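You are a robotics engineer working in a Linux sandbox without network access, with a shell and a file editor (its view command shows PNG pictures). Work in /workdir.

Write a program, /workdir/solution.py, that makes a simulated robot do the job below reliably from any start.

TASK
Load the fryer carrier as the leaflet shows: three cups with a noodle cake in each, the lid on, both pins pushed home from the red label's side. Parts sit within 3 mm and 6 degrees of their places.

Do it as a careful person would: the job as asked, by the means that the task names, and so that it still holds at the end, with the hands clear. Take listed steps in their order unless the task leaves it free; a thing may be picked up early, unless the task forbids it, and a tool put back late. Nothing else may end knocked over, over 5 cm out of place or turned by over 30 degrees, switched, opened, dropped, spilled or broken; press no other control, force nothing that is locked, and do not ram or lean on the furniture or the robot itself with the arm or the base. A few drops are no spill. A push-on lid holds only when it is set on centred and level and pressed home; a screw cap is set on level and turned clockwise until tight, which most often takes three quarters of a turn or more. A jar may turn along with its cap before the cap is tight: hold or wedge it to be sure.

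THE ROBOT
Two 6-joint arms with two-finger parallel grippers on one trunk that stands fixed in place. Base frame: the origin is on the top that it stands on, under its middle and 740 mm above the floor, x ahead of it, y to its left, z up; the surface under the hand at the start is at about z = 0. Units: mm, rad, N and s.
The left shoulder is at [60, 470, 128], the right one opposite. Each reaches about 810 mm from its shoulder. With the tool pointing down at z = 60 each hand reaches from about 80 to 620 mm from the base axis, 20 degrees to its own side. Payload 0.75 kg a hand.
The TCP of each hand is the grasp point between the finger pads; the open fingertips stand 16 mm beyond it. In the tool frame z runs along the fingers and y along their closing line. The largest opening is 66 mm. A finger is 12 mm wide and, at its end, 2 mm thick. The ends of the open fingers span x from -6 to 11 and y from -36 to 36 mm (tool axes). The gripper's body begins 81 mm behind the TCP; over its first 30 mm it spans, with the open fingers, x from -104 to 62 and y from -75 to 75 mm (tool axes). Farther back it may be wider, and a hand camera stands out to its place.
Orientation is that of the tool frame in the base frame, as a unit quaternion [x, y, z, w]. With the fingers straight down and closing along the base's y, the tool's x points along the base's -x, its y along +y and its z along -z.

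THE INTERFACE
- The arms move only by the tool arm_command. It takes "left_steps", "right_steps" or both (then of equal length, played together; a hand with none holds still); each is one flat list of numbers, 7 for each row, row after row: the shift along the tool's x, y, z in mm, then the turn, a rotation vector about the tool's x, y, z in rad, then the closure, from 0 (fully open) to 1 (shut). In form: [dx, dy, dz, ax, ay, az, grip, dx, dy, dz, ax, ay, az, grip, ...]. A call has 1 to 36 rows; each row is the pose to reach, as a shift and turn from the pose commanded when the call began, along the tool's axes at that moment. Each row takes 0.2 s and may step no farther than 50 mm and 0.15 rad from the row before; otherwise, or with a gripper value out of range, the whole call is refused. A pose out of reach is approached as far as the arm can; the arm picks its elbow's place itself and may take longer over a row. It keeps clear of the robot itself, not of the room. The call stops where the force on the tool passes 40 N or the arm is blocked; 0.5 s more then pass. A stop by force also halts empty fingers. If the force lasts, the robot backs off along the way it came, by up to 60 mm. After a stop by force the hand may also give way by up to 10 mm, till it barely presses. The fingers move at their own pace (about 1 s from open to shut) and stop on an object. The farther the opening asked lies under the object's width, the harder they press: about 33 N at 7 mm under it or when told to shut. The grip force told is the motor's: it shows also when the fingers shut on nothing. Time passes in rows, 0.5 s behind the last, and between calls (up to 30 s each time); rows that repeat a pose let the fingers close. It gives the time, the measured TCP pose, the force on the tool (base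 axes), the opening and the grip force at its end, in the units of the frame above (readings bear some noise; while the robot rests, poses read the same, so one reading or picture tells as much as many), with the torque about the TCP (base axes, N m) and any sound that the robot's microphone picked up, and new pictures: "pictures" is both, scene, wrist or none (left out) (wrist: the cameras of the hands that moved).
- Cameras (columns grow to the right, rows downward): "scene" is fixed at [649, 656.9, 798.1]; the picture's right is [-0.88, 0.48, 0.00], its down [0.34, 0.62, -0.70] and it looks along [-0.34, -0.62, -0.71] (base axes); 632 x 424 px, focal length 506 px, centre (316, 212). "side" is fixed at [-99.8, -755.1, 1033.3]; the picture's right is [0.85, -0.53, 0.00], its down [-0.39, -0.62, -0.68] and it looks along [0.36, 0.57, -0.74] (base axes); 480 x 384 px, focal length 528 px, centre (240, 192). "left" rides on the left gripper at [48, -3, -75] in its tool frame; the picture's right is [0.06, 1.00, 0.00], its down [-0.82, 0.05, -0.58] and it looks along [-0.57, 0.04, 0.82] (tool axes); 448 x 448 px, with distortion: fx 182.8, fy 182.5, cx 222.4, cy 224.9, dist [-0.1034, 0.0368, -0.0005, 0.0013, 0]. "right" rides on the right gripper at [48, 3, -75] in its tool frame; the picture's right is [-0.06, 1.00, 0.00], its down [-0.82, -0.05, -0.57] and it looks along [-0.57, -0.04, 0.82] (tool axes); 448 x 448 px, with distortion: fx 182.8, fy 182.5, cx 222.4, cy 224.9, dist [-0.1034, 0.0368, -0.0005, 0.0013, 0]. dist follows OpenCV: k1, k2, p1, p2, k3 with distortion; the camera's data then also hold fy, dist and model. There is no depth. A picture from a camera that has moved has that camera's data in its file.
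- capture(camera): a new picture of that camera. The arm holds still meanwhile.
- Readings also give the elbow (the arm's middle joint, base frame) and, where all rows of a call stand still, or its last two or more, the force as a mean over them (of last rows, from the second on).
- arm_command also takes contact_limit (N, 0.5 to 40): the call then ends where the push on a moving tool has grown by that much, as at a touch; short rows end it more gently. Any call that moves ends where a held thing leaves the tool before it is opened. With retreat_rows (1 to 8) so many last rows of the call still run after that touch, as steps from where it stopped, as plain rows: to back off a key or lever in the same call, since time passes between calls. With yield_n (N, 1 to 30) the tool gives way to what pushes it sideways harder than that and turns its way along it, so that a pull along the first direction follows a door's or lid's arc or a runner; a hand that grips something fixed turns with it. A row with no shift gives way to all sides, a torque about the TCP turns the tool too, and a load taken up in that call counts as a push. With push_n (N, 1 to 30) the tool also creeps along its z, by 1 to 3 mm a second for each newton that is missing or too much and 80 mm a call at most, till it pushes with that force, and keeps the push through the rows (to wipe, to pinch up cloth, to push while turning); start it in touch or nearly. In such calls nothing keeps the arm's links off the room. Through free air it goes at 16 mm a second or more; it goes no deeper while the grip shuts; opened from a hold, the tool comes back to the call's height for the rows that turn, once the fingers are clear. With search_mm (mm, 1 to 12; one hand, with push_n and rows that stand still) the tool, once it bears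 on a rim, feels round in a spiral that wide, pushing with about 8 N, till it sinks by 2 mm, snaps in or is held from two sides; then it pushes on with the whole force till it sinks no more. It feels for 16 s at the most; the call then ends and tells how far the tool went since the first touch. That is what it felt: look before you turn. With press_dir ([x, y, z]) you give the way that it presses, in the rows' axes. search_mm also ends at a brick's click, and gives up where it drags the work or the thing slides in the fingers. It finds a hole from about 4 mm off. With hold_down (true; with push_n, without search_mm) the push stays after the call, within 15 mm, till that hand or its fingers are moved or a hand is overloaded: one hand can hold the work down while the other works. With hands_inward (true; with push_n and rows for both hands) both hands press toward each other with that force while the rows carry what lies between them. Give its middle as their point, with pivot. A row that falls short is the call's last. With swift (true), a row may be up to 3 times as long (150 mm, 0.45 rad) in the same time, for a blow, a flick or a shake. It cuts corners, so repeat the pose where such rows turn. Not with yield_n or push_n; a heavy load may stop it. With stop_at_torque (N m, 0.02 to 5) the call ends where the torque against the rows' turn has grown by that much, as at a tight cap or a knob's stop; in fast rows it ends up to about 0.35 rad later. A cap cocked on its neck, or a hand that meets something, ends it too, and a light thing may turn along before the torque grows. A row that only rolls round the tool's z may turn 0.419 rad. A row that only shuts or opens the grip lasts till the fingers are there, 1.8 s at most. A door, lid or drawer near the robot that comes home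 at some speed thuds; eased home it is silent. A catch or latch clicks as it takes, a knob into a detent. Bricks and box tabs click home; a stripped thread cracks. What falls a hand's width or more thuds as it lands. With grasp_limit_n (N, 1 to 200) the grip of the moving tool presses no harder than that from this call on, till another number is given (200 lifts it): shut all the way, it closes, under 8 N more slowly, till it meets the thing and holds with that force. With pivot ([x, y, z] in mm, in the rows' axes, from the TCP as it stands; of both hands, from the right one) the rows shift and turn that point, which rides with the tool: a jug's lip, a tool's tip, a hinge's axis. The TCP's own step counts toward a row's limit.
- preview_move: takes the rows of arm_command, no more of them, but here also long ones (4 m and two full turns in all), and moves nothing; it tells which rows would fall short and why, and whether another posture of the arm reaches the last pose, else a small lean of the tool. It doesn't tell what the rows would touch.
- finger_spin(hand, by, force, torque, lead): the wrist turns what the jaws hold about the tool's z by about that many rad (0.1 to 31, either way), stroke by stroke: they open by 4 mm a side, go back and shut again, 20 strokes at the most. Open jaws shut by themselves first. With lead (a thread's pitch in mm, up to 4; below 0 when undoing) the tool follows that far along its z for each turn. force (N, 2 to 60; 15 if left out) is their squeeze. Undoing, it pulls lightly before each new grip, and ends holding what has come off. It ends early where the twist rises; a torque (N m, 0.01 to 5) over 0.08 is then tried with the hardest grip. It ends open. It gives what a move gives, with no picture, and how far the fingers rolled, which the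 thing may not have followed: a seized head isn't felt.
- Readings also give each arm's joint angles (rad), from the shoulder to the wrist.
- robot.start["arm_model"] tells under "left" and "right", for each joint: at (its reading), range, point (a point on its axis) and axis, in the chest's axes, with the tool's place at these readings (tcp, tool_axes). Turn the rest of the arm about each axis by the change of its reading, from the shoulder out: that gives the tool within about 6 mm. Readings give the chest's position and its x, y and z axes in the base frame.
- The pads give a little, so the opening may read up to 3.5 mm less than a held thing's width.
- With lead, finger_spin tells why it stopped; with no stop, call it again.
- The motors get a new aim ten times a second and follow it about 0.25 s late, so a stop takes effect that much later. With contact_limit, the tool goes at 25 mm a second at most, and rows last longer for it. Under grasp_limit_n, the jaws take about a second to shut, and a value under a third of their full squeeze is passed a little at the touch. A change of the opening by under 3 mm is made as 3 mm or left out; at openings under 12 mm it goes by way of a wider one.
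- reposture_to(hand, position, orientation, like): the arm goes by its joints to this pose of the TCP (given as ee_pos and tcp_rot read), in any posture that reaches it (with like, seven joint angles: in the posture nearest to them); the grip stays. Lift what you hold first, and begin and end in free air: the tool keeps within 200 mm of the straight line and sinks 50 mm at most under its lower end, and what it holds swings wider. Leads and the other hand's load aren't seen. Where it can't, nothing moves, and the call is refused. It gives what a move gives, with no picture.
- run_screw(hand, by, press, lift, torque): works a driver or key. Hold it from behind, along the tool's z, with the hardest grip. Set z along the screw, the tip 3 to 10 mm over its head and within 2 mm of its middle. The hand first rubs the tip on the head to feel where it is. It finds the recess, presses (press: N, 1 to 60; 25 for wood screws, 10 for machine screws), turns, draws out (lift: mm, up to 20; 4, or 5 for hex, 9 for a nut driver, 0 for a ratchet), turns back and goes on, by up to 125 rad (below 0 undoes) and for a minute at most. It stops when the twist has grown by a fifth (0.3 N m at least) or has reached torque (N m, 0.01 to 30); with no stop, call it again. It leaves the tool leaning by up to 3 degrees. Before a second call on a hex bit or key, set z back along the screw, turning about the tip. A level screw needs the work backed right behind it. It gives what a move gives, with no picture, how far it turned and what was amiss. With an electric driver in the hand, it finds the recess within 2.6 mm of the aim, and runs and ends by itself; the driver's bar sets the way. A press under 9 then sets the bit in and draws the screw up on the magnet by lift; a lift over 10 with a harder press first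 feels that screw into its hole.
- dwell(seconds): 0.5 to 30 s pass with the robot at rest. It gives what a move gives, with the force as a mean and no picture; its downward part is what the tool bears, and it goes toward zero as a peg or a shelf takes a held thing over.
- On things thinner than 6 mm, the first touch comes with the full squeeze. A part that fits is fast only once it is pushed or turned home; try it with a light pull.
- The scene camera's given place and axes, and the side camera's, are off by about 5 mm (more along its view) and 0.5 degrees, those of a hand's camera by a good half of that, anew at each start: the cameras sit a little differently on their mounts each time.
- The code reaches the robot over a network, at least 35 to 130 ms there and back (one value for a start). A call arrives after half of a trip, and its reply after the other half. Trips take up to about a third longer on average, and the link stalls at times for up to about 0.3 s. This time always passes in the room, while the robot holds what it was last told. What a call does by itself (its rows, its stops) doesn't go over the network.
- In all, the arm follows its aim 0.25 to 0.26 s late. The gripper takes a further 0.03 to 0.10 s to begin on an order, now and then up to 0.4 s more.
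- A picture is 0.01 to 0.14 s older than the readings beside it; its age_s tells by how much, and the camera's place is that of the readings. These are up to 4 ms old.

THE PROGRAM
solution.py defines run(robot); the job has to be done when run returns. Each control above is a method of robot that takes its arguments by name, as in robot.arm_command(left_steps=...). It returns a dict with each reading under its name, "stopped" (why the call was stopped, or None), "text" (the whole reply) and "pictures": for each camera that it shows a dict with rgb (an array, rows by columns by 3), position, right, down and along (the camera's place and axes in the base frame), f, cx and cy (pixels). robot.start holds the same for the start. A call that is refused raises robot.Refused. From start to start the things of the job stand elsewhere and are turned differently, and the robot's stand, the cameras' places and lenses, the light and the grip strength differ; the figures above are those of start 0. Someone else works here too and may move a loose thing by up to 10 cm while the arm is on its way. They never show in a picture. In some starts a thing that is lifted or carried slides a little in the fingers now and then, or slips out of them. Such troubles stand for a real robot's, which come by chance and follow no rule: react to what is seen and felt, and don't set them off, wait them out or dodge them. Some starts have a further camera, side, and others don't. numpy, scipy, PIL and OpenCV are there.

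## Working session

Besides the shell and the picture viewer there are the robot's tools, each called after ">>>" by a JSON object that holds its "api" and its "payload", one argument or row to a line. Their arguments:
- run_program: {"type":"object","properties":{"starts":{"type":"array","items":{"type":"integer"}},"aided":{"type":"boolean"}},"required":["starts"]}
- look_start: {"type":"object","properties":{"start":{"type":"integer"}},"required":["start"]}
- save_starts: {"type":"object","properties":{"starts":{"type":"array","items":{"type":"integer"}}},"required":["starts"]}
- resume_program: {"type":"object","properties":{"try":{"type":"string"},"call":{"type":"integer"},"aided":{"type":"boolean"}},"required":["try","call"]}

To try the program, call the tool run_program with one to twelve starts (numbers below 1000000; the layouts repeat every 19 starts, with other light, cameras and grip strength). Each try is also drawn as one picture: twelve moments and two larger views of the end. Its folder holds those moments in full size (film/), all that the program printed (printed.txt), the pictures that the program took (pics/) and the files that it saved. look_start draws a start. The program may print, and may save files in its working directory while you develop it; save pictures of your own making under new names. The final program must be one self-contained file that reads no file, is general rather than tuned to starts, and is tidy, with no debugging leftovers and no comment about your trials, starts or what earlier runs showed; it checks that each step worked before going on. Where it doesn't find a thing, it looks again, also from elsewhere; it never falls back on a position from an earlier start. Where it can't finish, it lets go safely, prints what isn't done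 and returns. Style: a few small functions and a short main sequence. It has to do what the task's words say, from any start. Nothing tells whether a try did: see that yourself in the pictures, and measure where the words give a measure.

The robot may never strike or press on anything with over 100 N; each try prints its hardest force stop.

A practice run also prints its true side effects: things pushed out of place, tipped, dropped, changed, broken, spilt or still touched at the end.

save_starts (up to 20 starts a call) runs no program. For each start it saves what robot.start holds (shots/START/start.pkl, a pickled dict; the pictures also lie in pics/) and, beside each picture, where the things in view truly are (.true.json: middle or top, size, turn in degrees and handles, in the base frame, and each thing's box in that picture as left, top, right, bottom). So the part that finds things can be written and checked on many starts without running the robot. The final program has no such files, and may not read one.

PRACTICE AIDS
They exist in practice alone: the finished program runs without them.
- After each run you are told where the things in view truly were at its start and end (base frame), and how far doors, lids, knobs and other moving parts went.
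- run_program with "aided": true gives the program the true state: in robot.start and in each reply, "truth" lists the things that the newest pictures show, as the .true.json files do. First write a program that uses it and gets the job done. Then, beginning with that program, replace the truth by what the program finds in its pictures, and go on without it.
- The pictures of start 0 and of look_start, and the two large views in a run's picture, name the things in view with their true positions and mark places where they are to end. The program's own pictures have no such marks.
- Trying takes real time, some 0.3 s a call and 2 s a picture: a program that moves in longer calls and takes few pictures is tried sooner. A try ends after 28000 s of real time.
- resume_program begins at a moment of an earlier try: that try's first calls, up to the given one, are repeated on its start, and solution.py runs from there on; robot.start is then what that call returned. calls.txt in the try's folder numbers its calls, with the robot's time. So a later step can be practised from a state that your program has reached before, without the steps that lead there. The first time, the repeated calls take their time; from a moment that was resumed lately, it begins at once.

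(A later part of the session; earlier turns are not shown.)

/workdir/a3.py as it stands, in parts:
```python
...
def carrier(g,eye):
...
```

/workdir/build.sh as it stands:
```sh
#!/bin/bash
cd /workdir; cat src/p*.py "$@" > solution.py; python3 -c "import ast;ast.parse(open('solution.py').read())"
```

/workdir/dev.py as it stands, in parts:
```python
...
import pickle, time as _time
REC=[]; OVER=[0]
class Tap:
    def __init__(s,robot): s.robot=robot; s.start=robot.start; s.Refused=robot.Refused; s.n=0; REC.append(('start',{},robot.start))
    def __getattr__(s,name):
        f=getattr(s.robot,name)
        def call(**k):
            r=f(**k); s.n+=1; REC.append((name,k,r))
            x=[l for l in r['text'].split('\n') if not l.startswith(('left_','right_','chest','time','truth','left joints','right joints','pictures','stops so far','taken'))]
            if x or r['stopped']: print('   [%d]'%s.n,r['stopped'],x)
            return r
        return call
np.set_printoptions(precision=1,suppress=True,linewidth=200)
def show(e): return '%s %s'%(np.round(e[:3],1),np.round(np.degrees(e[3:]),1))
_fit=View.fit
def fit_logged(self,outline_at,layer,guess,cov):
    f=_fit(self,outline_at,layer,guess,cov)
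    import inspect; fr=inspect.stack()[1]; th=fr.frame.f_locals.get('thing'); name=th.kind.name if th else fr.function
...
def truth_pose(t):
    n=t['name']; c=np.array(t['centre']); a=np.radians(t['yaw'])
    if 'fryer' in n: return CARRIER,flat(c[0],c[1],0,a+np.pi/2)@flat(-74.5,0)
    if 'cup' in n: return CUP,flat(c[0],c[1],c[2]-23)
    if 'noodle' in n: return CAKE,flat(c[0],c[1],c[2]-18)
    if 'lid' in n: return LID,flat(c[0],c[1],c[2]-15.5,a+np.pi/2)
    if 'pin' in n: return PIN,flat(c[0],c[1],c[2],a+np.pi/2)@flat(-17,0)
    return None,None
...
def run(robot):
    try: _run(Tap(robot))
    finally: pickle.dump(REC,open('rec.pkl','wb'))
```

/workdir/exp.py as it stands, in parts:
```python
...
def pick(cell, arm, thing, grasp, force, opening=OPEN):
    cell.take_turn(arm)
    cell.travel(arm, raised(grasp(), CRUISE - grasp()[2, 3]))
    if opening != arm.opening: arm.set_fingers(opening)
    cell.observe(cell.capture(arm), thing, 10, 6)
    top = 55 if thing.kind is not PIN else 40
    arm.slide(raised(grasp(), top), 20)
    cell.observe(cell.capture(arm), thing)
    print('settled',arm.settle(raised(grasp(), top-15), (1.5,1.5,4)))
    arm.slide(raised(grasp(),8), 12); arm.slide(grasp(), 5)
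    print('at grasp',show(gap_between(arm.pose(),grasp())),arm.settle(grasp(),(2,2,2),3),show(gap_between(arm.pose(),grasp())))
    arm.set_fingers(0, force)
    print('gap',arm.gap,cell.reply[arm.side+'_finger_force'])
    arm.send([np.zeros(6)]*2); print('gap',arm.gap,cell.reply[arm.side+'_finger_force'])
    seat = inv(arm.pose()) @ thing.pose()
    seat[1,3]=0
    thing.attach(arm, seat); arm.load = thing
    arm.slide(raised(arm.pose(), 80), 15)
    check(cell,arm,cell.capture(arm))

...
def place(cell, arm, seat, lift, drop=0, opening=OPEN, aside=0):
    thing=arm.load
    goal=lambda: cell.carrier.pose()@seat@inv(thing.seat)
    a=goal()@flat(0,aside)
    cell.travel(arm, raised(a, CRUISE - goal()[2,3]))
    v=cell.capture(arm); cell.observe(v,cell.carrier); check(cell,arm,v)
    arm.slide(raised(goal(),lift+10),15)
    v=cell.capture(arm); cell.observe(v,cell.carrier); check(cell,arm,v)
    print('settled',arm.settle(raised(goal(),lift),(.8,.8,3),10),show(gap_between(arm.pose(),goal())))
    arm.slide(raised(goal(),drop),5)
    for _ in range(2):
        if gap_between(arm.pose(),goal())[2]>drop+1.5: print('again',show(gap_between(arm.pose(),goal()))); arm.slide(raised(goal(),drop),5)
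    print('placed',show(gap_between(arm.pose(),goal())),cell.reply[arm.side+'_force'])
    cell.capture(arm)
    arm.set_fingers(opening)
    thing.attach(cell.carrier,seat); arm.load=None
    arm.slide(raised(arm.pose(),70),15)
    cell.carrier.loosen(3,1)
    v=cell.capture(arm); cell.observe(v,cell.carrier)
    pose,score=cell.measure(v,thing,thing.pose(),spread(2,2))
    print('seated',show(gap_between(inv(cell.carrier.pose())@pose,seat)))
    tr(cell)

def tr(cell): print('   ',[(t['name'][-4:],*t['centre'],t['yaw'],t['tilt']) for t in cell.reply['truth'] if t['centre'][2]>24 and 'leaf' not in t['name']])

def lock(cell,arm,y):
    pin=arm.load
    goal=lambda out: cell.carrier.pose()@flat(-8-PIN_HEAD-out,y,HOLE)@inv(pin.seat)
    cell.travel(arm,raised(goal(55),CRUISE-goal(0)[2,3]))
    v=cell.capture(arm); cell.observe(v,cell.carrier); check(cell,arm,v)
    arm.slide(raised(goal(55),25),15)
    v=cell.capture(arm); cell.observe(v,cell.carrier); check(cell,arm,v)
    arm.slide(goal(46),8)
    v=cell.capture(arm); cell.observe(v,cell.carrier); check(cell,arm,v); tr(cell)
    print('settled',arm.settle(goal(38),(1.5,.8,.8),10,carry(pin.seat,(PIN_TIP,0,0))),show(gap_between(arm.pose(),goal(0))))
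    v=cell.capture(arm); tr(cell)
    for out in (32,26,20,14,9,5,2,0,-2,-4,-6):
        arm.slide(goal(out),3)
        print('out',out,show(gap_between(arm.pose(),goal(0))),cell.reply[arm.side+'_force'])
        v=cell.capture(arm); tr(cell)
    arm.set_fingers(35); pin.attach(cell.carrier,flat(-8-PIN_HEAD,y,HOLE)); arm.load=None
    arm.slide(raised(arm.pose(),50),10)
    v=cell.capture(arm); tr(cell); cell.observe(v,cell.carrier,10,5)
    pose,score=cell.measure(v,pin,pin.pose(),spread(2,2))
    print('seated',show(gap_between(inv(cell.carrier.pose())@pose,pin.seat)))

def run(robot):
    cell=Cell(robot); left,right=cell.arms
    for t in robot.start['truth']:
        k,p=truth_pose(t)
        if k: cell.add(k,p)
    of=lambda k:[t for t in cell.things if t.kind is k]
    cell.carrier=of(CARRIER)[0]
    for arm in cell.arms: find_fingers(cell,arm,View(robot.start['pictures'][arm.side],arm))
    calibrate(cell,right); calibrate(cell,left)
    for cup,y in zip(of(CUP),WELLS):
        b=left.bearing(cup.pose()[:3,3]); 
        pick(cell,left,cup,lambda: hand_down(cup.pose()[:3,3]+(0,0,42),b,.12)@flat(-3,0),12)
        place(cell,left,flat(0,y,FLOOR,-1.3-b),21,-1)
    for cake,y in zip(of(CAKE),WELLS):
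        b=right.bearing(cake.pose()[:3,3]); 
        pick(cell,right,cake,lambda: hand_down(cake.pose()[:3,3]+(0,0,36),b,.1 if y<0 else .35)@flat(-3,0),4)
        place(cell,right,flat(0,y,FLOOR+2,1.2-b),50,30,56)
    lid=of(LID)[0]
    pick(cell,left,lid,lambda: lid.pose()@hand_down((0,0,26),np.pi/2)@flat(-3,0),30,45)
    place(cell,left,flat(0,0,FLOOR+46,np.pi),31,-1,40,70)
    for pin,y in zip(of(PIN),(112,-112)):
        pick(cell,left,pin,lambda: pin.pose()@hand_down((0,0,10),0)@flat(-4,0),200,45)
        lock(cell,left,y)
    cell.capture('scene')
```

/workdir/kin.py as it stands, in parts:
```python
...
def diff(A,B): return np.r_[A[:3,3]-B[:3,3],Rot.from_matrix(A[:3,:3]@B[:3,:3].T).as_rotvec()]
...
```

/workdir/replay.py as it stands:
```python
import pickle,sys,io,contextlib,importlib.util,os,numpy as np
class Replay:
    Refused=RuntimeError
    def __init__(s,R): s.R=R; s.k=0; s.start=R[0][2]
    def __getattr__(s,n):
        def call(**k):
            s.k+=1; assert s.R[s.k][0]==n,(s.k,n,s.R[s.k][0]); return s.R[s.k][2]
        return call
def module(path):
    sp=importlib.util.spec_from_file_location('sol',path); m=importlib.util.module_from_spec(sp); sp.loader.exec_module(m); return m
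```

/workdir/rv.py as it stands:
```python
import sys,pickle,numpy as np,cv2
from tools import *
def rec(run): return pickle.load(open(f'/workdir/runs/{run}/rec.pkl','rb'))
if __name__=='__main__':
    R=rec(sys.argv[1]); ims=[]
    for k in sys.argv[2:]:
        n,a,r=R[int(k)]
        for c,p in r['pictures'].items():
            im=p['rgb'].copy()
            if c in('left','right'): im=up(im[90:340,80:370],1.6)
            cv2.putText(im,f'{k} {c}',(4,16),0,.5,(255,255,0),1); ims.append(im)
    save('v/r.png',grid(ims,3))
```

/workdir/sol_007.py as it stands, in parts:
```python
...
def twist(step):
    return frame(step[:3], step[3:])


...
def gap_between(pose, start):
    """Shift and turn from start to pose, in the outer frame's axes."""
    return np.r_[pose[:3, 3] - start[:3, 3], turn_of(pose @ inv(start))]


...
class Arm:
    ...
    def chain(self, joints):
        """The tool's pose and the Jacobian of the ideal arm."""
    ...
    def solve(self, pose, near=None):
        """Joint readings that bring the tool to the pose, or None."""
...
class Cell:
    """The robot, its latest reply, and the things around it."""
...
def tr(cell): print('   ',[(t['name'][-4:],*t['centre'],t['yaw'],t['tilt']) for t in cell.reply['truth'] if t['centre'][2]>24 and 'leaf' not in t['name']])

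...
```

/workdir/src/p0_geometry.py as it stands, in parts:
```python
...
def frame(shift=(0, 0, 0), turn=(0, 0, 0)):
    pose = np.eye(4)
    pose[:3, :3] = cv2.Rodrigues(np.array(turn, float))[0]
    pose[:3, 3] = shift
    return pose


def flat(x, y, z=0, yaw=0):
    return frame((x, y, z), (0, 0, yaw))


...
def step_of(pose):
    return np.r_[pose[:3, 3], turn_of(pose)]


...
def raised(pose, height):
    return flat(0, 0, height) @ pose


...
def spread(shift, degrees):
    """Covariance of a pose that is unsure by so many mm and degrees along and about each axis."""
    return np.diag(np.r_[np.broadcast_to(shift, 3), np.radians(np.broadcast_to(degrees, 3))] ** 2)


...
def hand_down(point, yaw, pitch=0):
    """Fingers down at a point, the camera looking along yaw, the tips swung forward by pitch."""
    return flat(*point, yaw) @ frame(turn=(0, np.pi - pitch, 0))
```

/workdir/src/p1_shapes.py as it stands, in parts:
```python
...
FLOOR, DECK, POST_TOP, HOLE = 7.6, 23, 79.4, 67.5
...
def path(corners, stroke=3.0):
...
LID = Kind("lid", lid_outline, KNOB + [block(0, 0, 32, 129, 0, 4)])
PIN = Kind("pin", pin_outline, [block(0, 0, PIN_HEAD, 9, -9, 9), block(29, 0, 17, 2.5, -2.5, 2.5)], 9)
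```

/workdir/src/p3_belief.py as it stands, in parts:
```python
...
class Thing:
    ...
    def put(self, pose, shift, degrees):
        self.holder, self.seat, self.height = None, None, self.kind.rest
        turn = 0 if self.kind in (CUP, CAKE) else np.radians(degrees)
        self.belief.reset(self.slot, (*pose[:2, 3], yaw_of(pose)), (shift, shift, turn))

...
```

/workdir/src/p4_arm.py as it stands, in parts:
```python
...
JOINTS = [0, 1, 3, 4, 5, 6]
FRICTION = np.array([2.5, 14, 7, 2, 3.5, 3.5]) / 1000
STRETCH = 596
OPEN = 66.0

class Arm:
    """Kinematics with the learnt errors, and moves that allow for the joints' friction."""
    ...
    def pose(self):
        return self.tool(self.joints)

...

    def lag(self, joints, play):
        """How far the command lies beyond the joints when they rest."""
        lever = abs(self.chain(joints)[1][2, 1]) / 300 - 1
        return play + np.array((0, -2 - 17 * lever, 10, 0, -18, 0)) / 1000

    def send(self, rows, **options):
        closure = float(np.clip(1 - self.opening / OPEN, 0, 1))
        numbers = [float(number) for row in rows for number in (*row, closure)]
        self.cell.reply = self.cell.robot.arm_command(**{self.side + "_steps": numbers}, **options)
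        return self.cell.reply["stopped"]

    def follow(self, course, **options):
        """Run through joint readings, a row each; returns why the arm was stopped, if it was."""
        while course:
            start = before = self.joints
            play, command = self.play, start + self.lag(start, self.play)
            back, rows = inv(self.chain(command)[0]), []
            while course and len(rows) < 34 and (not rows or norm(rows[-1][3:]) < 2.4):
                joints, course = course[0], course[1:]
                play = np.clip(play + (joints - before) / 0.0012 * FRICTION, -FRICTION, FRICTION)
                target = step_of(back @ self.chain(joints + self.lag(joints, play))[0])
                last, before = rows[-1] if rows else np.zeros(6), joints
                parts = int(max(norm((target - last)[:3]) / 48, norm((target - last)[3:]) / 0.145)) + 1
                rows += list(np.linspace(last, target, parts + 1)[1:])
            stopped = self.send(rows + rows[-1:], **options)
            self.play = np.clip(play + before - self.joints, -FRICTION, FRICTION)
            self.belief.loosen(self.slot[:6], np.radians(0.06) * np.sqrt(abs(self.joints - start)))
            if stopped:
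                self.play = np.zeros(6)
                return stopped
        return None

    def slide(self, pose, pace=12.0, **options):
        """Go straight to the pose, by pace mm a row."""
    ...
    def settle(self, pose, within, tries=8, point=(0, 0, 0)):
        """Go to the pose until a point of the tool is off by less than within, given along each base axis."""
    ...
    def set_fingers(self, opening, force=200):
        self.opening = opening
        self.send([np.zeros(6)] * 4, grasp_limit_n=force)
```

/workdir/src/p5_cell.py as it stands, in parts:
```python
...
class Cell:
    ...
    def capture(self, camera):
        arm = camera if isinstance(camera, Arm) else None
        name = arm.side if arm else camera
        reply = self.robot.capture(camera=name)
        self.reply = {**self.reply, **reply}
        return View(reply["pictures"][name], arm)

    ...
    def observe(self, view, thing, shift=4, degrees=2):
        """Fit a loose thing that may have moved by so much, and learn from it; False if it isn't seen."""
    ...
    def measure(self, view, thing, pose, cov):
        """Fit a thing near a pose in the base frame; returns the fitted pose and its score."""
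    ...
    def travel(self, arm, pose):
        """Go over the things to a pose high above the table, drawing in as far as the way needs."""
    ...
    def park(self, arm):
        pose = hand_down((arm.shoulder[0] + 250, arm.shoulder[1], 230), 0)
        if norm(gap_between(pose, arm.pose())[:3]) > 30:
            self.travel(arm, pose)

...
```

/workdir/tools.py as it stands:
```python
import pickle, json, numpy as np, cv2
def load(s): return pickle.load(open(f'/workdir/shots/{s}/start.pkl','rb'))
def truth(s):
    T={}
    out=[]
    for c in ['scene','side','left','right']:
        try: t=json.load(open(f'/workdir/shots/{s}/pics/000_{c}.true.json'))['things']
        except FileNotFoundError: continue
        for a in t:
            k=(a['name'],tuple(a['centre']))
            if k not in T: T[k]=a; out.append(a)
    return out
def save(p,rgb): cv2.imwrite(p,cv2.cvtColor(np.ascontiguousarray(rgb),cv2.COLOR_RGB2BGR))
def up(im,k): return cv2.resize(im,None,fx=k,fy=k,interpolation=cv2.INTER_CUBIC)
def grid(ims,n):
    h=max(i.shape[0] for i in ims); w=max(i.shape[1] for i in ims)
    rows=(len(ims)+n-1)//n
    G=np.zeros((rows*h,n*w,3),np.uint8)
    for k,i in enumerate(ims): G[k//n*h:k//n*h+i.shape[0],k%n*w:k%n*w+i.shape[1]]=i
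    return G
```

View /workdir/v/r.png

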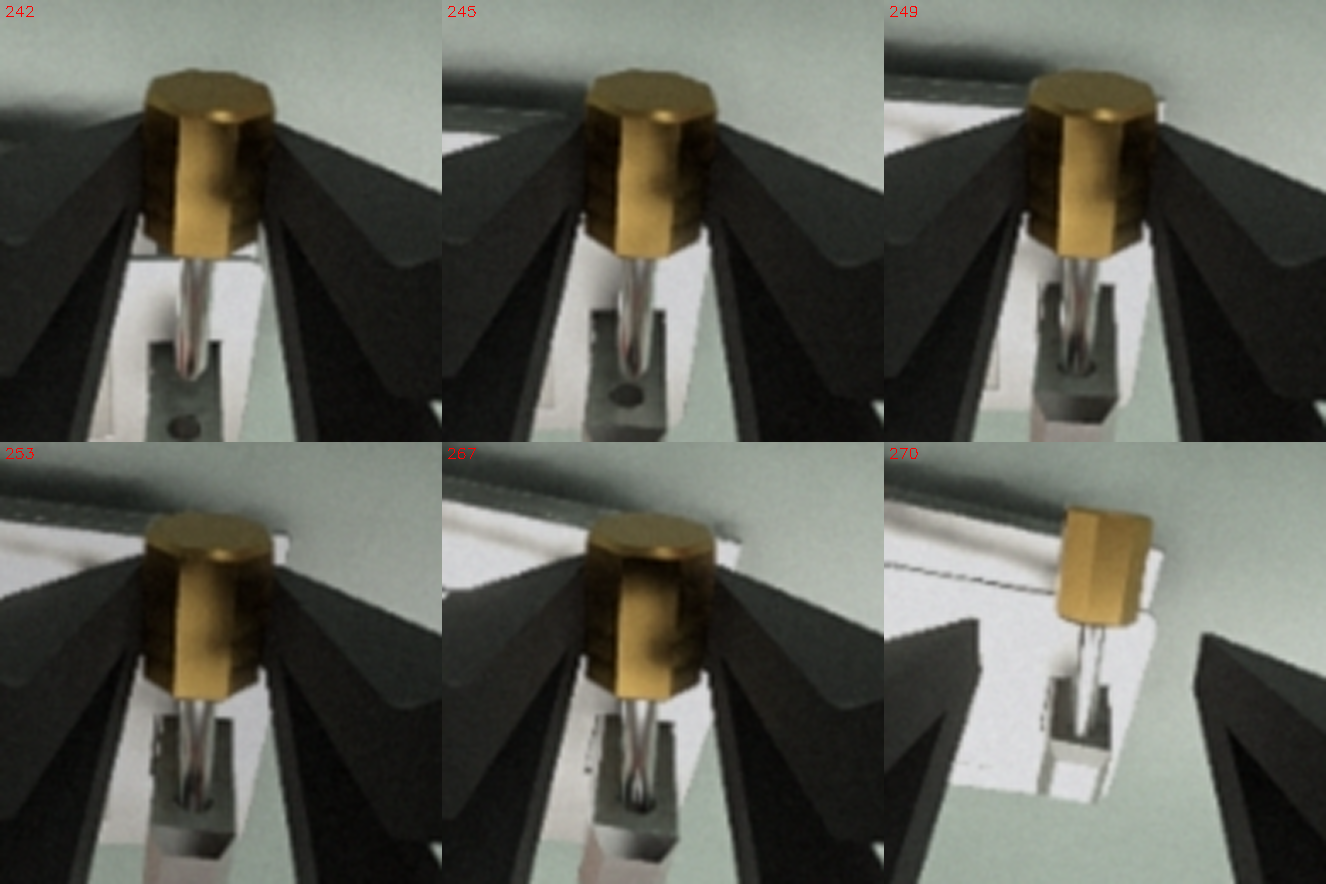

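```bash
cd /workdir && cat > b4.py <<'E'
from replay import *
from rv import *
from scipy.spatial.transform import Rotation as Ro
m=module('sol_007.py')
out=[]
for run in ('007_start0','006_start0'):
    R=rec(run); rb=Replay(R); cell=m.Cell(rb)
    for arm in cell.arms:
        s=arm.side; J=lambda r:np.array(r[s+'_joint angles'])[m.JOINTS]
        q=J(R[0][2]); cmd=arm.chain(q)[0]; qc=q.copy(); first=True
        def ik(T,q):
            for _ in range(30):
                P,Jc=arm.chain(q); q=q+np.linalg.solve(Jc.T@Jc+1e-9*np.eye(6),Jc.T@m.gap_between(T,P))
            return q
        for k,(n,a,r) in enumerate(R):
            if s+'_steps' not in a: continue
            if r['stopped']: break
            rows=np.array(a[s+'_steps']).reshape(-1,7); tr=[qc]
            for row in rows: tr.append(ik(cmd@m.twist(row[:6]),tr[-1]))
            cmd=cmd@m.twist(rows[-1,:6]); qc=tr[-1]; q1=J(r)
            tau=-arm.chain(q1)[1][2]
            out.append((run,s,k,q,q1,np.array(tr),tau,np.array(r[s+'_force'])))
            q=q1
pickle.dump(out,open('lag.pkl','wb'))
np.set_printoptions(precision=0,suppress=True,linewidth=200)
for o in out:
    if o[0][:3]=='007' and o[1]=='right' and o[2]>105: print(o[2],'cmd',(o[5][-1]-o[5][0])*1e3,'moved',(o[4]-o[3])*1e3,'lag',(o[5][-1]-o[4])*1e3,'lever',o[6][[1,2]])
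E
python3 b4.py | tail -48
```

```text
133 cmd [ -0.  -4. -96.  -1. 106.   6.] moved [  0.  -2. -97.  -2. 104.   3.] lag [ -3. -31. -16.   3.   5.   2.] lever [510. 315.]
134 cmd [-416. -826. 1103.  -24. -537.  102.] moved [-424. -840. 1080.  -12. -527.   98.] lag [  5. -17.   6.  -9.  -6.   6.] lever [316. 362.]
135 cmd [-0. -0.  0. -0.  0. -0.] moved [ 3.  0.  0. -7. -2.  5.] lag [  2. -17.   6.  -2.  -4.   1.] lever [317. 362.]
137 cmd [  15.  115.  180.   -9. -269.   12.] moved [  14.   89.  178.   -5. -272.   11.] lag [ 2. 10.  8. -6. -1.  2.] lever [315. 333.]
139 cmd [ -3.  44.  30.  -4. -60.  -2.] moved [  0.  42.  30.  -4. -54.  -4.] lag [-1. 12.  7. -5. -7.  3.] lever [313. 319.]
140 cmd [ -3.   3. -14.   1.  -5.   3.] moved [-3.  4.  0.  4. -7.  0.] lag [-0. 11. -7. -9. -5.  7.] lever [314. 319.]
141 cmd [   4.   76.   65.   -5. -132.    5.] moved [   5.   70.   52.  -14. -126.   11.] lag [ -2.  17.   7.  -0. -10.   1.] lever [314. 297.]
142 cmd [ -5.  29.  12.   9. -38.  -6.] moved [ -3.  29.   9.  14. -36. -13.] lag [ -4.  17.  10.  -5. -12.   7.] lever [315. 289.]
143 cmd [-0.  0.  0.  0.  0. -0.] moved [-4.  4.  5.  7. -5. -5.] lag [  0.  13.   5. -12.  -7.  12.] lever [313. 287.]
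144 cmd [ 0.  0.  0.  0. -0. -0.] moved [-2.  0.  0.  5. -2. -9.] lag [  2.  13.   5. -17.  -5.  21.] lever [314. 287.]
145 cmd [   2. -199. -163.   -0.  329.    1.] moved [   0. -171. -147.   -7.  321.   14.] lag [  4. -16. -12. -10.   3.   9.] lever [315. 340.]
147 cmd [   1.  -57. -119.   -1.  176.    3.] moved [   2.  -56. -120.   -4.  178.    6.] lag [  3. -16. -10.  -7.   0.   6.] lever [316. 358.]
148 cmd [  468.   901. -1150.    24.   277.   -68.] moved [  470.   887. -1161.     9.   283.   -56.] lag [ 1. -3.  0.  7. -5. -6.] lever [575. 367.]
150 cmd [  -6.   33.  172.   17. -175.  -10.] moved [  -4.   24.  168.   21. -178.  -20.] lag [-1.  6.  4.  3. -2.  4.] lever [573. 359.]
152 cmd [-1. 20.  4. -2.  0.  8.] moved [ 0. 21.  2.  0.  1.  4.] lag [-2.  4.  6.  1. -3.  7.] lever [571. 353.]
153 cmd [ -1. -14.  -7.  -2.  -3.   4.] moved [ 0.  0.  0. -5. -3.  7.] lag [-3. -9. -1.  4. -3.  4.] lever [572. 354.]
154 cmd [ -1.  30.  46.   5. -59.  -9.] moved [ -2.  17.  36.  -2. -54.   0.] lag [-1.  4.  9. 11. -8. -5.] lever [572. 350.]
156 cmd [ 0.  0. -0. -0.  0.  0.] moved [ 0.  0.  0.  5.  0. -2.] lag [-1.  4.  9.  6. -8. -3.] lever [572. 350.]
157 cmd [  -1.  -66. -182.   -7.  214.   13.] moved [   0.  -21. -171.   -7.  211.    5.] lag [ -2. -41.  -2.   6.  -5.   5.] lever [573. 356.]
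159 cmd [  -0.   12. -115.   -2.  111.    2.] moved [   2.    0. -105.    0.  101.    6.] lag [ -4. -29. -12.   4.   5.   2.] lever [575. 358.]
160 cmd [-456. -611.  921.  -20. -368.   47.] moved [-457. -616.  903.  -14. -358.   45.] lag [ -3. -24.   6.  -2.  -5.   4.] lever [414. 362.]
161 cmd [ 0.  0. -0. -0.  0.  0.] moved [-4.  0.  0.  6.  0. -5.] lag [  1. -24.   6.  -8.  -5.   9.] lever [414. 362.]
163 cmd [  12.  103.  152.  -16. -230.   13.] moved [   4.   68.  153.  -11. -233.    9.] lag [  9.  12.   6. -13.  -3.  12.] lever [414. 341.]
165 cmd [  5.  48.  25.  -5. -49.   3.] moved [  9.  51.  23.  -9. -49.   5.] lag [ 5.  8.  7. -9. -3. 10.] lever [413. 325.]
166 cmd [ -5. -28. -15.   4.   7.  -7.] moved [ 1.  0. -2.  4.  7. -4.] lag [ -1. -19.  -5.  -9.  -3.   7.] lever [413. 325.]
167 cmd [-4. -2. -3.  0. -7.  6.] moved [-5.  0. -1. -2. -6.  4.] lag [  0. -22.  -8.  -6.  -4.   9.] lever [414. 326.]
168 cmd [   2.   84.   59.    2. -105.   -5.] moved [  2.  51.  40.  -2. -96.   2.] lag [  0.  11.  11.  -3. -13.   2.] lever [415. 312.]
169 cmd [ -3.  23.  12.   4. -34.  -4.] moved [  0.  24.  15.  -1. -38.   1.] lag [-2. 10.  8.  2. -9. -2.] lever [414. 305.]
170 cmd [-0. -0. -0.  0.  0. -0.] moved [ -4.   2.   4.  15.  -5. -15.] lag [  2.   8.   4. -13.  -4.  13.] lever [413. 303.]
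171 cmd [-0.  0.  0.  0.  0. -0.] moved [0. 0. 0. 0. 0. 0.] lag [  2.   8.   4. -13.  -4.  13.] lever [413. 303.]
172 cmd [   2. -163. -138.   -3.  266.    6.] moved [   4. -129. -124.  -17.  263.   19.] lag [ -1. -26. -10.   1.  -1.  -0.] lever [414. 341.]
174 cmd [  -0.  -53. -113.    1.  167.   -2.] moved [   0.  -60. -110.    3.  163.   -5.] lag [ -1. -19. -13.  -1.   3.   3.] lever [414. 359.]
175 cmd [  502.   856. -1294.    12.   382.   -13.] moved [  499.   843. -1318.     7.   398.   -13.] lag [  3.  -6.  11.   5. -13.   3.] lever [637. 376.]
177 cmd [ -1.  79. 104.   7. -64.   6.] moved [  3.  74.  98.   2. -68.   4.] lag [ -2.  -1.  17.   9. -10.   5.] lever [636. 364.]
179 cmd [ -5. -22.  23.   9. -22.   1.] moved [ -1.   0.  12.   9. -13.   3.] lag [ -6. -24.  28.   9. -18.   2.] lever [636. 364.]
180 cmd [-4. -6.  9. -1. -2. -7.] moved [-5.  0. 21.  2. -8.  0.] lag [ -4. -30.  16.   6. -12.  -5.] lever [634. 362.]
181 cmd [  4.  -6. -15.  -3.   7.  -2.] moved [ 0.  0. -2. -2.  5. -3.] lag [  0. -36.   3.   5.  -9.  -4.] lever [633. 361.]
182 cmd [  1.  -6. -10.  -0.   1.   3.] moved [ 1.  0. -8. -2.  2.  0.] lag [  1. -42.   2.   7. -10.  -1.] lever [634. 362.]
183 cmd [ 0. -6. -2.  4. -3.  3.] moved [ 0.  0. -5.  5.  0.  0.] lag [  1. -48.   5.   6. -13.   1.] lever [635. 363.]
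184 cmd [ 0. -6. 14. -4. -3.  2.] moved [ 0. -2.  0.  0. -4.  0.] lag [  2. -53.  19.   2. -12.   3.] lever [636. 364.]
185 cmd [ 0. -4.  3. -3.  6.  1.] moved [ 0. -5.  7. -5.  9.  0.] lag [  2. -52.  15.   3. -15.   4.] lever [633. 362.]
186 cmd [  0.   9. -14.   4.  -7.   1.] moved [  2.   0. -20.   4.  -5.   0.] lag [  1. -43.  21.   3. -17.   4.] lever [638. 367.]
187 cmd [-5.  9. 17. -4. -1.  1.] moved [ 0.  0. 21. -4. -6.  3.] lag [ -4. -34.  18.   3. -12.   2.] lever [635. 364.]
188 cmd [ -1.  -4.  69.   4. -68.  -8.] moved [ -3.  -2.  88.   4. -80.  -8.] lag [ -2. -36.  -1.   4.  -0.   2.] lever [633. 363.]
190 cmd [ 0.  0. -0.  0.  0. -0.] moved [ 0.  0.  0.  0.  0. -2.] lag [ -2. -36.  -1.   4.  -0.   4.] lever [633. 363.]
191 cmd [  -1.  -47. -154.   -1.  147.    4.] moved [   1.  -30. -168.   -2.  159.    9.] lag [ -4. -53.  13.   5. -12.  -1.] lever [634. 367.]
193 cmd [ -0. -47.   5.   1. -10.  -0.] moved [  0. -50.  16.  -4. -11.   0.] lag [ -4. -50.   2.   9. -11.  -2.] lever [633. 374.]
194 cmd [-1213. -1137.  1357.    -3.   229.   -21.] moved [-1223. -1170.  1356.    16.   215.   -34.] lag [  6. -16.   3. -10.   3.  11.] lever [251. 301.]
```

```bash
cd /workdir && cat > b5.py <<'E'
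from replay import *
from rv import *
m=module('sol_007.py'); R=rec('007_start0'); cell=m.Cell(Replay(R)); A={a.side:a for a in cell.arms}
a=A['left']; p=a.pivots; print('links',np.linalg.norm(p[2]-p[1]),np.linalg.norm(p[4]-p[2]),a.wrist_length); print(a.limits.round(2).T.tolist())
for q3 in (0,.2,.3,.4,.5,.6,.7):
    P=a.chain(np.array([0,0,q3,0,0,0.]))[0]; print(q3,np.linalg.norm(P[:3,3]-a.wrist_length*P[:3,2]-a.shoulder).round(),end='; ')
print()
out=pickle.load(open('lag.pkl','rb'))
np.set_printoptions(precision=1,suppress=True,linewidth=200)
for side in ('left','right'):
  a=A[side]
  for j in range(6):
    X=[];Y=[]
    for run,s,k,q0,q1,tr,tau,F in out:
        if s!=side or (run[:3]=='007' and s=='left' and k>244): continue
        P=a.chain(q1)[0]; w=P[:3,3]-a.wrist_length*P[:3,2]
        if np.linalg.norm(w-a.shoulder)>585: continue
        d=np.diff(tr[:,j]); d=d[abs(d)>1e-3]
        if len(d)==0 or abs(q1[j]-q0[j])<.006 or np.sign(d[-1])!=np.sign(q1[j]-q0[j]): continue
        sg=np.sign(d[-1]); l=abs(tau[j])/300 if j in(1,2) else np.hypot(*P[:2,2]) if j==4 else 0
        X.append([1,l,sg,sg*l]); Y.append((tr[-1,j]-q1[j])*1e3)
    X=np.array(X);Y=np.array(Y); w=np.ones(len(Y))
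    for _ in range(8):
        c=np.linalg.lstsq(X*w[:,None],Y*w,rcond=None)[0]; r=Y-X@c; w=1/np.sqrt(1+(r/3)**2)
    print(side,j,len(Y),c,'mad',np.median(abs(r)).round(1),'p90',np.percentile(abs(r),90).round(1))
E
python3 b5.py
```

```text
links 305.8395984826033 300.05294532798706 199.82254627543904
[[-2.95, -1.72, 0.13, -2.95, -1.73, -2.95], [2.95, 1.12, 3.01, 2.95, 2.1, 2.95]]
0 603.0; 0.2 606.0; 0.3 605.0; 0.4 603.0; 0.5 599.0; 0.6 594.0; 0.7 587.0; 
left 0 48 [1.9 0.  1.1 0. ] mad 3.3 p90 16.6
left 1 119 [ 14.9 -12.1   5.7   7.6] mad 3.3 p90 11.5
left 2 126 [ 4.8 -8.5 -7.2 15.5] mad 3.0 p90 11.3
left 3 55 [-5.4  0.   4.7  0. ] mad 4.1 p90 14.1
left 4 129 [ 1.2  6.8  2.2 16.9] mad 2.5 p90 7.8
left 5 84 [3.2 0.  0.4 0. ] mad 4.1 p90 18.8
right 0 22 [ 2.9  0.  -1.7  0. ] mad 2.1 p90 6.1
right 1 55 [ 11.6 -14.1   9.7   5.3] mad 1.9 p90 7.7
right 2 55 [ 15.5 -15.6  -2.2   8.9] mad 1.9 p90 8.1
right 3 19 [1.5 0.  3.1 0. ] mad 3.7 p90 12.1
right 4 59 [-0.8 -4.3  3.7 -3.2] mad 2.8 p90 7.6
right 5 33 [-0.8  0.   3.5  0. ] mad 3.1 p90 10.9
```

```bash
cd /workdir && head -5 runs/007_start0/calls.txt && python3 - <<'E'
def sub(f,a,b):
    s=open(f).read(); assert a in s,(f,a); open(f,'w').write(s.replace(a,b))
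f='src/p4_arm.py'
sub(f,'''FRICTION = np.array([2.5, 14, 7, 2, 3.5, 3.5]) / 1000
STRETCH = 596
''','''STRETCH = 580
''')
sub(f,'''    def lag(self, joints, play):
        """How far the command lies beyond the joints when they rest."""
        lever = abs(self.chain(joints)[1][2, 1]) / 300 - 1
        return play + np.array((0, -2 - 17 * lever, 10, 0, -18, 0)) / 1000
''','''    def softness(self, joints):
        """How far the command lies beyond the joints: by their sag, and either way by their friction."""
        lever = abs(self.chain(joints)[1][2, 1]) / 300
        return np.array([(0, 15 - 17 * lever, 0, 0, -4, 0), (2.2, 6.5 + 7.5 * lever, 8, 2.5, 3.5, 3.5)]) / 1000
''')
sub(f,'''            play, command = self.play, start + self.lag(start, self.play)
            back, rows = inv(self.chain(command)[0]), []
''','''            play, (sag, friction) = self.play, self.softness(start)
            back, rows = inv(self.chain(start + sag + play * friction)[0]), []
''')
sub(f,'''                play = np.clip(play + (joints - before) / 0.0012 * FRICTION, -FRICTION, FRICTION)
                target = step_of(back @ self.chain(joints + self.lag(joints, play))[0])
''','''                play, (sag, friction) = np.clip(play + (joints - before) / 0.0012, -1, 1), self.softness(joints)
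                target = step_of(back @ self.chain(joints + sag + play * friction)[0])
''')
sub(f,'''            self.play = np.clip(play + before - self.joints, -FRICTION, FRICTION)
''','''            self.play = np.clip(play + (before - self.joints) / friction, -1, 1)
''')
sub('dev.py','''    def __init__(s,robot): s.robot=robot; s.start=robot.start; s.Refused=robot.Refused; s.n=0; REC.append(('start',{},robot.start))
    def __getattr__(s,name):
        f=getattr(s.robot,name)
        def call(**k):
            r=f(**k); s.n+=1; REC.append((name,k,r))
''','''    def __init__(s,robot):
        import os
        s.robot=robot; s.start=robot.start; s.Refused=robot.Refused; s.n=0; s.pre=[]
        if robot.start.get('time_s',1)>0.01 and os.path.exists('/workdir/resume.txt'):
            run,n=open('/workdir/resume.txt').read().split()
            s.pre=pickle.load(open(f'/workdir/runs/{run}/rec.pkl','rb'))[:int(n)+1]; s.start=s.pre[0][2]
        REC.append(('start',{},s.start))
    def __getattr__(s,name):
        f=getattr(s.robot,name)
        def call(**k):
            s.n+=1; QUIET[0]=s.n<len(s.pre)
            if QUIET[0]: assert s.pre[s.n][0]==name,('desync',s.n)
            r=s.pre[s.n][2] if QUIET[0] else f(**k); REC.append((name,k,r))
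''')
sub('dev.py','''REC=[]; OVER=[0]
''','''REC=[]; OVER=[0]; QUIET=[False]; MOVES=[]
import builtins, sys
LOG=open('log.txt','w')
def print(*a,**k):
    if not QUIET[0]: builtins.print(*a,**k,file=LOG,flush=True)
_follow=Arm.follow
def follow_logged(self,course,**k):
    q0,p0=self.joints,self.play.copy(); r=_follow(self,course,**k); MOVES.append((len(REC)-1,self.side,q0,p0,np.array(course),self.joints,r,self.softness(self.joints))); return r
Arm.follow=follow_logged
''')
sub('dev.py',"""finally: pickle.dump(REC,open('rec.pkl','wb'))""","""finally: pickle.dump(REC,open('rec.pkl','wb')); pickle.dump(MOVES,open('moves.pkl','wb'))""")
s=open('exp.py').read()
s=s.replace("""    cell.observe(cell.capture(arm), thing)
    print('settled',arm.settle(raised(grasp(), top-15)""","""    if not cell.observe(cell.capture(arm), thing):
        cell.capture('scene')
        c=[truth_pose(t)[1] for t in cell.reply['truth'] if truth_pose(t)[0] is thing.kind]
        c=[p for p in c if all(o is thing or norm((o.pose()-p)[:2,3])>20 for o in cell.things)]
        thing.put(c[0],10,5); print('MOVED'); return pick(cell,arm,thing,grasp,force,opening)
    print('settled',arm.settle(raised(grasp(), top-15)""")
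a=s.index("    for cake,y in"); b=s.index("    lid=of(LID)")
s=s[:a]+s[b:]
s=s.replace("""    for pin,y in zip(of(PIN),(112,-112)):""","""    for pin,y in zip(of(PIN),(112,)):""")
s=s.replace("""        lock(cell,left,y)
""","""        cell.park(left)
        knob=lambda up: raised(cell.carrier.pose()@flat(0,-14,FLOOR+46)@hand_down((0,0,22),np.pi/2,.7),up)
        cell.travel(right,knob(90)); right.set_fingers(40)
        v=cell.capture(right); cell.observe(v,cell.carrier)
        right.slide(knob(25)); right.settle(knob(15),(1,1,3)); right.slide(knob(0),5); print(show(gap_between(right.pose(),knob(0))))
        right.set_fingers(0); print('HOLD at call',len(REC)-1,right.gap); cell.capture('scene'); tr(cell)
        right.send([np.zeros(6)]*10,push_n=25,hold_down=True,press_dir=list(-right.pose()[2,:3]))
        print(show(gap_between(right.pose(),knob(0))),cell.reply['right_force']); cell.capture('scene'); tr(cell)
        lock(cell,left,y)
""")
s=s.replace("for out in (32,26,20,14,9,5,2,0,-2,-4,-6):","for out in (32,28,26,24,22,20,18,15,12,9,6,4,2,0,0,-1,-2):")
s=s.replace("""cell.reply[arm.side+'_force'])
        v=cell.capture(arm); tr(cell)""","""cell.reply[arm.side+'_force'],cell.reply[arm.side+'_wrist_torque'],cell.reply['right_force'])
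        v=cell.capture(arm); tr(cell,1)
        if cell.reply['stopped']: break""")
s=s.replace("""def tr(cell): print('   ',[(t['name'][-4:],*t['centre'],t['yaw'],t['tilt']) for t in cell.reply['truth'] if t['centre'][2]>24 and 'leaf' not in t['name']])""","""def tr(cell,few=0): print('    T',' '.join('%s(%d,%d,%d|%d,%d)'%(t['name'][-4:],*t['centre'],t['yaw'],t['tilt']) for t in cell.reply['truth'] if t['centre'][2]>24 and 'leaf' not in t['name'] and not(few and t['name'][-4:] not in('rier',' pin'))))""")
open('exp.py','w').write(s)
E
./build.sh exp.py dev.py
```

```text
1 5.5 s arm_command
2 9.3 s arm_command
3 9.4 s capture
4 13.5 s arm_command
5 13.6 s capture
```

>>> {"api": "run_program", "payload": {
  "starts": [0],
  "aided": true
}}

```text
start 0: the program ran to its end; ended at 300 s after 221 calls; force stops 0; side effects: carrier lid is still touched; picture: runs/008_start0/film.png
truly, at the start (base frame, mm): fryer carrier middle [364.0, 50.0, 43.0], turned -90.0 degrees; perforated steel cup middle [294.0, 276.0, 23.0], turned -109.0 degrees; small noodle cake middle [247.0, -193.0, 22.0], turned -97.0 degrees; perforated steel cup middle [254.0, 415.0, 23.0], turned -97.0 degrees; small noodle cake middle [302.0, -275.0, 22.0], turned -57.0 degrees; perforated steel cup middle [194.0, 26.0, 23.0], turned -5.0 degrees; small noodle cake middle [376.0, -208.0, 22.0], turned -17.0 degrees; carrier lid middle [541.0, 280.0, 16.0], turned 165.0 degrees; brass locking pin middle [188.0, 247.0, 9.0], turned -64.0 degrees; brass locking pin middle [169.0, 172.0, 9.0], turned 120.0 degrees; white cake dish middle [307.0, -237.0, 8.0], turned -97.0 degrees; leaflet middle [610.0, -162.0, 133.0], turned -87.0 degrees
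truly, at the end (base frame, mm): fryer carrier middle [376.0, 54.0, 43.0], turned -93.0 degrees; perforated steel cup middle [298.0, -10.0, 31.0], turned -148.0 degrees; small noodle cake middle [247.0, -193.0, 22.0], turned -97.0 degrees; perforated steel cup middle [302.0, 58.0, 31.0], turned -158.0 degrees; small noodle cake middle [302.0, -275.0, 22.0], turned -57.0 degrees; perforated steel cup middle [305.0, 126.0, 31.0], turned -10.0 degrees; small noodle cake middle [376.0, -208.0, 22.0], turned -17.0 degrees; carrier lid middle [302.0, 59.0, 69.0], turned 87.0 degrees; brass locking pin middle [292.0, 170.0, 67.0], turned -91.0 degrees; brass locking pin middle [169.0, 172.0, 9.0], turned 120.0 degrees; white cake dish middle [307.0, -237.0, 8.0], turned -97.0 degrees; leaflet middle [610.0, -162.0, 133.0], turned -87.0 degrees
```

```bash
cd /workdir && d=$(ls -d runs/* | tail -1); echo $d; grep -E "placed|again|MOVED" $d/log.txt | cut -c1-100; sed -n '/HOLD/,$p' $d/log.txt | cut -c1-330
```

```text
runs/008_start0
MOVED
again [ 0.7 -0.1  1.3] [-0.2 -0.4  0. ]
again [1.4 0.  1.4] [-0.1 -0.3  0.1]
placed [ 1.1 -1.   0.1] [-0.5 -0.2  0.2] [4.1, -5.4, 11.5]
again [-0.4  0.1  0.8] [-0.3  0.1 -0.2]
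again [ 0.1 -0.7  0.8] [-0.2  0.1  0.3]
placed [ 0.3 -1.2  0.6] [-0.3 -0.1 -0.2] [3.3, -6.0, 12.3]
again [ 0.5 -0.2  1. ] [-0.1 -0.2 -0.1]
placed [ 0.2 -0.4  0.1] [-0.3 -0.3 -0. ] [1.9, -2.0, 12.1]
placed [-0.2  0.1 -0. ] [-0.2  0.1 -0.1] [1.4, -3.0, 2.5]
HOLD at call 171 15.6
    T rier(364,50,43|-90,0)  cup(290,-19,31|-145,0)  cup(290,50,31|-155,0)  cup(290,117,31|-7,0)  lid(290,50,70|90,0)  pin(323,467,218|-90,0)
[ 2.7  7.4 -1.1] [ 3.6 -1.  -0.5] [-4.2, -10.5, 27.7]
    T rier(367,56,43|-90,0)  cup(293,-12,31|-145,0)  cup(293,56,31|-155,0)  cup(292,124,31|-7,0)  lid(293,57,69|90,0)  pin(323,467,218|-90,0)
  fit 55 [176] observe carrier score 0.71 len 258 moved [ 2.7  8.  -0.9] [ 0.3  0.  -0.2] at [289.8  58.   -0.9]
  fit 56 [176] measure pin score 0.73 len 249 moved [-0.2 -0.1  0.4] [ 0.  -0.9  0.2] at [212.2 163.9 154.2]
in hand [ 0.2 -0.1 -0.3] [-0.  -0.8 -0.2] 17.5
  fit 57 [178] observe carrier score 0.69 len 277 moved [-0.1 -0.1  0.6] [-0.2 -0.1 -0.3] at [289.8  57.3   0.6]
  fit 58 [178] measure pin score 0.69 len 249 moved [ 0.1  0.  -0.1] [ 0.3 -0.4 -0.4] at [216.3 169.8  93.1]
in hand [-0.1  0.   0.1] [-0.3 -0.4  0.4] 17.5
  fit 59 [180] observe carrier score 0.70 len 322 moved [ 0.8 -0.1 -0.8] [-0.1  0.  -0.1] at [290.6  57.5  -0.8]
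  fit 60 [180] measure pin score 0.70 len 250 moved [-0.  -0.1 -0. ] [-0.2 -0.7 -0.5] at [225.1 170.6  66.7]
in hand [ 0.  -0.1  0. ] [ 0.1 -0.7  0.5] 17.5
    T rier(367,57,43|-90,0)  cup(293,-11,31|-145,0)  cup(293,57,31|-155,0)  cup(293,125,31|-7,0)  lid(294,58,69|90,0)  pin(245,170,66|-90,1)
settled True [-38.2   0.1  -0.4] [0.1 0.4 0. ]
    T rier(368,57,43|-90,0)  cup(293,-11,31|-145,0)  cup(293,57,31|-155,0)  cup(293,125,31|-7,0)  lid(294,58,69|90,0)  pin(253,169,66|-89,3)
out 32 [-31.2  -0.4   1.4] [-0.3 -0.1 -0.1] [-8.5, 8.2, -0.2] [0.16, 0.06, 0.04] [-5.7, -14.4, 29.8]
    T rier(368,57,43|-90,0)  pin(259,169,67|-89,2)
out 28 [-30.4  -0.5   0.9] [ 0.2  0.3 -0.3] [-11.3, 9.9, 0.6] [-0.22, -0.27, 0.05] [-5.5, -12.9, 29.2]
    T rier(368,57,43|-90,0)  pin(260,169,68|-90,3)
out 26 [-28.6   0.    0.6] [ 0.3  0.3 -0.2] [-12.1, 9.7, 3.3] [0.21, 0.15, 0.12] [-3.6, -11.5, 29.1]
    T rier(368,57,43|-91,0)  pin(262,170,67|-89,2)
out 24 [-23.    0.    0.2] [-0.2  0.1  0.1] [-13.1, 10.9, 2.4] [0.14, -0.05, 0.05] [-3.7, -9.4, 28.6]
    T rier(369,57,43|-91,0)  pin(268,170,67|-89,2)
out 22 [-21.2   0.5   0.4] [-0.2  0.1  0.2] [-14.7, 10.2, 1.1] [-0.13, -0.06, 0.16] [-4.3, -11.0, 30.0]
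    T rier(369,57,43|-91,0)  pin(269,170,67|-89,1)
out 20 [-19.7   0.5  -0.3] [ 0.  -0.2 -0. ] [-12.7, 12.8, 1.6] [-0.25, -0.16, 0.24] [-4.7, -10.9, 30.0]
    T rier(370,57,43|-91,0)  pin(271,170,67|-89,1)
out 18 [-18.5  -0.   -0.1] [ 0.  -0.2  0.1] [-14.6, 12.0, 1.7] [-0.14, -0.1, 0.22] [-4.5, -10.7, 29.9]
    T rier(370,57,43|-91,0)  pin(272,170,67|-89,1)
out 15 [-14.3   0.6  -0.5] [0.2 0.4 0.1] [-14.4, 12.3, 2.5] [-0.21, -0.12, 0.2] [-4.9, -12.4, 30.8]
    T rier(370,57,43|-91,0)  pin(276,170,67|-89,1)
out 12 [-11.7   0.6  -0.3] [0.1 0.2 0.1] [-14.9, 12.6, 2.3] [0.1, 0.14, 0.18] [-5.7, -12.2, 30.8]
    T rier(370,57,43|-91,0)  pin(279,170,67|-89,1)
out 9 [-7.1  0.4 -0.3] [ 0.2 -0.1 -0.2] [-17.1, 17.2, 3.4] [-0.19, -0.15, 0.18] [-3.0, -8.5, 29.7]
    T rier(371,57,43|-92,0)  pin(283,170,67|-89,0)
out 6 [-5.3  0.7 -0.7] [ 0.2  0.  -0.3] [-18.2, 17.8, 2.7] [-0.19, -0.23, 0.04] [-4.0, -11.7, 30.9]
    T rier(372,56,43|-92,0)  pin(285,171,67|-89,0)
out 4 [-3.5  1.1 -0.5] [ 0.3  0.1 -0.4] [-13.9, 12.4, 6.8] [0.35, 0.45, -0.12] [-3.1, -9.9, 31.6]
    T rier(373,56,43|-92,0)  pin(287,171,67|-90,0)
out 2 [-2.8  1.2 -1.2] [ 0.2  0.2 -0.2] [-19.2, 19.5, 7.0] [0.44, 0.19, -0.18] [-3.6, -10.3, 31.3]
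    T rier(374,55,43|-93,0)  pin(288,171,67|-90,1)
out 0 [ 1.   1.  -0.7] [ 0.2  0.  -0.3] [-19.9, 21.7, 0.9] [-0.2, -0.16, -0.11] [-2.1, -10.8, 30.8]
    T rier(375,54,43|-93,0)  pin(291,170,67|-90,1)
out 0 [ 1.4  0.4 -0.1] [ 0.1 -0.  -0.3] [-5.4, 5.3, 2.2] [0.39, 0.39, -0.24] [-2.8, -11.0, 31.6]
    T rier(376,54,43|-93,0)  pin(291,170,67|-90,1)
out -1 [ 2.   0.4 -0.2] [ 0.1 -0.2 -0.2] [-2.8, 3.2, 0.9] [0.34, 0.53, -0.4] [-2.2, -9.2, 30.6]
    T rier(376,54,43|-93,0)  pin(292,170,67|-91,1)
out -2 [ 2.4  0.7 -0.1] [-0.1  0.1  0.1] [-15.6, 19.2, -3.8] [-0.05, -0.09, -0.38] [-1.9, -9.9, 33.0]
    T rier(376,54,43|-93,0)  pin(292,170,67|-91,1)
    T rier(376,54,43|-93,0)  cup(298,-10,31|-148,0)  cup(302,58,31|-158,0)  cup(305,126,31|-10,0)  lid(302,59,69|87,0)  pin(292,170,67|-91,2)
  fit 61 [220] observe carrier score 0.68 len 372 moved [ 9.1  0.2 -0.1] [-0.  0. -3.] at [299.1  57.9  -0.1]
  fit 62 [220] measure pin score 0.74 len 235 moved [-12.8  -0.5  -1.7] [-1.5 -0.4  1.7] at [273.5 170.4  65.8]
seated [-12.2  -1.3  -1.5] [-1.4 -0.5  1.7]
```

```bash
cd /workdir && python3 - <<'E'
s=open('exp.py').read()
s=s.replace("""    cell.capture('scene')
""","""    cell.capture('scene')
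    print('CLAMP')
    right.set_fingers(40); right.slide(raised(right.pose(),60),10); cell.park(right)
    y=112; roll=0.11
    spot=lambda up,gap=52: cell.carrier.pose()@frame((8-gap/2,y,70.5+up),(0,-roll,0))@hand_down((0,0,0),-np.pi/2)@frame((-3.5,0,-16))
    cell.travel(left,spot(70)); left.set_fingers(66)
    v=cell.capture(left); cell.observe(v,cell.carrier,5,2)
    left.slide(spot(25)); v=cell.capture(left); cell.observe(v,cell.carrier); tr(cell,1)
    left.settle(spot(12),(1,1,2)); left.slide(spot(3),4); left.settle(spot(0),(1.5,1,.8)); print(show(gap_between(left.pose(),spot(0))))
    cell.capture(left); tr(cell,1)
    for f in (5,8,12,16,20,25,200):
        left.set_fingers(0,f); left.send([np.zeros(6)]*3); print(f,left.gap,cell.reply['left_finger_force'],len(REC)); cell.capture(left); tr(cell,1)
    left.set_fingers(52); left.slide(raised(left.pose(),40),8)
    v=cell.capture(left); tr(cell); cell.observe(v,cell.carrier,10,5)
    pose,score=cell.measure(v,pin,pin.pose(),spread(2,2))
    print('seated',show(gap_between(inv(cell.carrier.pose())@pose,pin.seat)))
""") if False else s[:s.rindex("    cell.capture('scene')\n")]+"""    cell.capture('scene')
    print('CLAMP')
    right.set_fingers(40); right.slide(raised(right.pose(),60),10); cell.park(right)
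    y=112; roll=0.11
    spot=lambda up,gap=52: cell.carrier.pose()@frame((8-gap/2,y,70.5+up),(0,-roll,0))@hand_down((0,0,0),-np.pi/2)@frame((-3.5,0,-16))
    cell.travel(left,spot(70)); left.set_fingers(66)
    v=cell.capture(left); cell.observe(v,cell.carrier,5,2)
    left.slide(spot(25)); v=cell.capture(left); cell.observe(v,cell.carrier); tr(cell,1)
    left.settle(spot(12),(1,1,2)); left.slide(spot(3),4); left.settle(spot(0),(1.5,1,.8)); print(show(gap_between(left.pose(),spot(0))))
    cell.capture(left); tr(cell,1)
    for f in (5,8,12,16,20,25,200):
        left.set_fingers(0,f); left.send([np.zeros(6)]*3); print(f,left.gap,cell.reply['left_finger_force'],len(REC)); cell.capture(left); tr(cell,1)
    left.set_fingers(52); left.slide(raised(left.pose(),40),8)
    v=cell.capture(left); tr(cell); cell.observe(v,cell.carrier,10,5)
    pose,score=cell.measure(v,pin,pin.pose(),spread(2,2))
    print('seated',show(gap_between(inv(cell.carrier.pose())@pose,pin.seat)))
"""
open('exp.py','w').write(s)
E
./build.sh exp.py dev.py; tail -3 runs/008_start0/calls.txt; echo "008_start0 221" > resume.txt; python3 -c "
from rv import *
R=rec('008_start0'); print(R[0][2].keys())"
```

```text
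219 299.6 s arm_command
220 299.6 s capture
221 300.1 s capture
dict_keys(['stopped', 'text', 'time_s', 'left_ee_pos', 'left_tcp_rot', 'left_force', 'left_wrist_torque', 'left_finger_gap', 'left_finger_force', 'left_joint angles', 'left_elbow', 'right_ee_pos', 'right_tcp_rot', 'right_force', 'right_wrist_torque', 'right_finger_gap', 'right_finger_force', 'right_joint angles', 'right_elbow', 'chest position', 'chest axes', 'truth', 'pictures', 'arm_model'])
```

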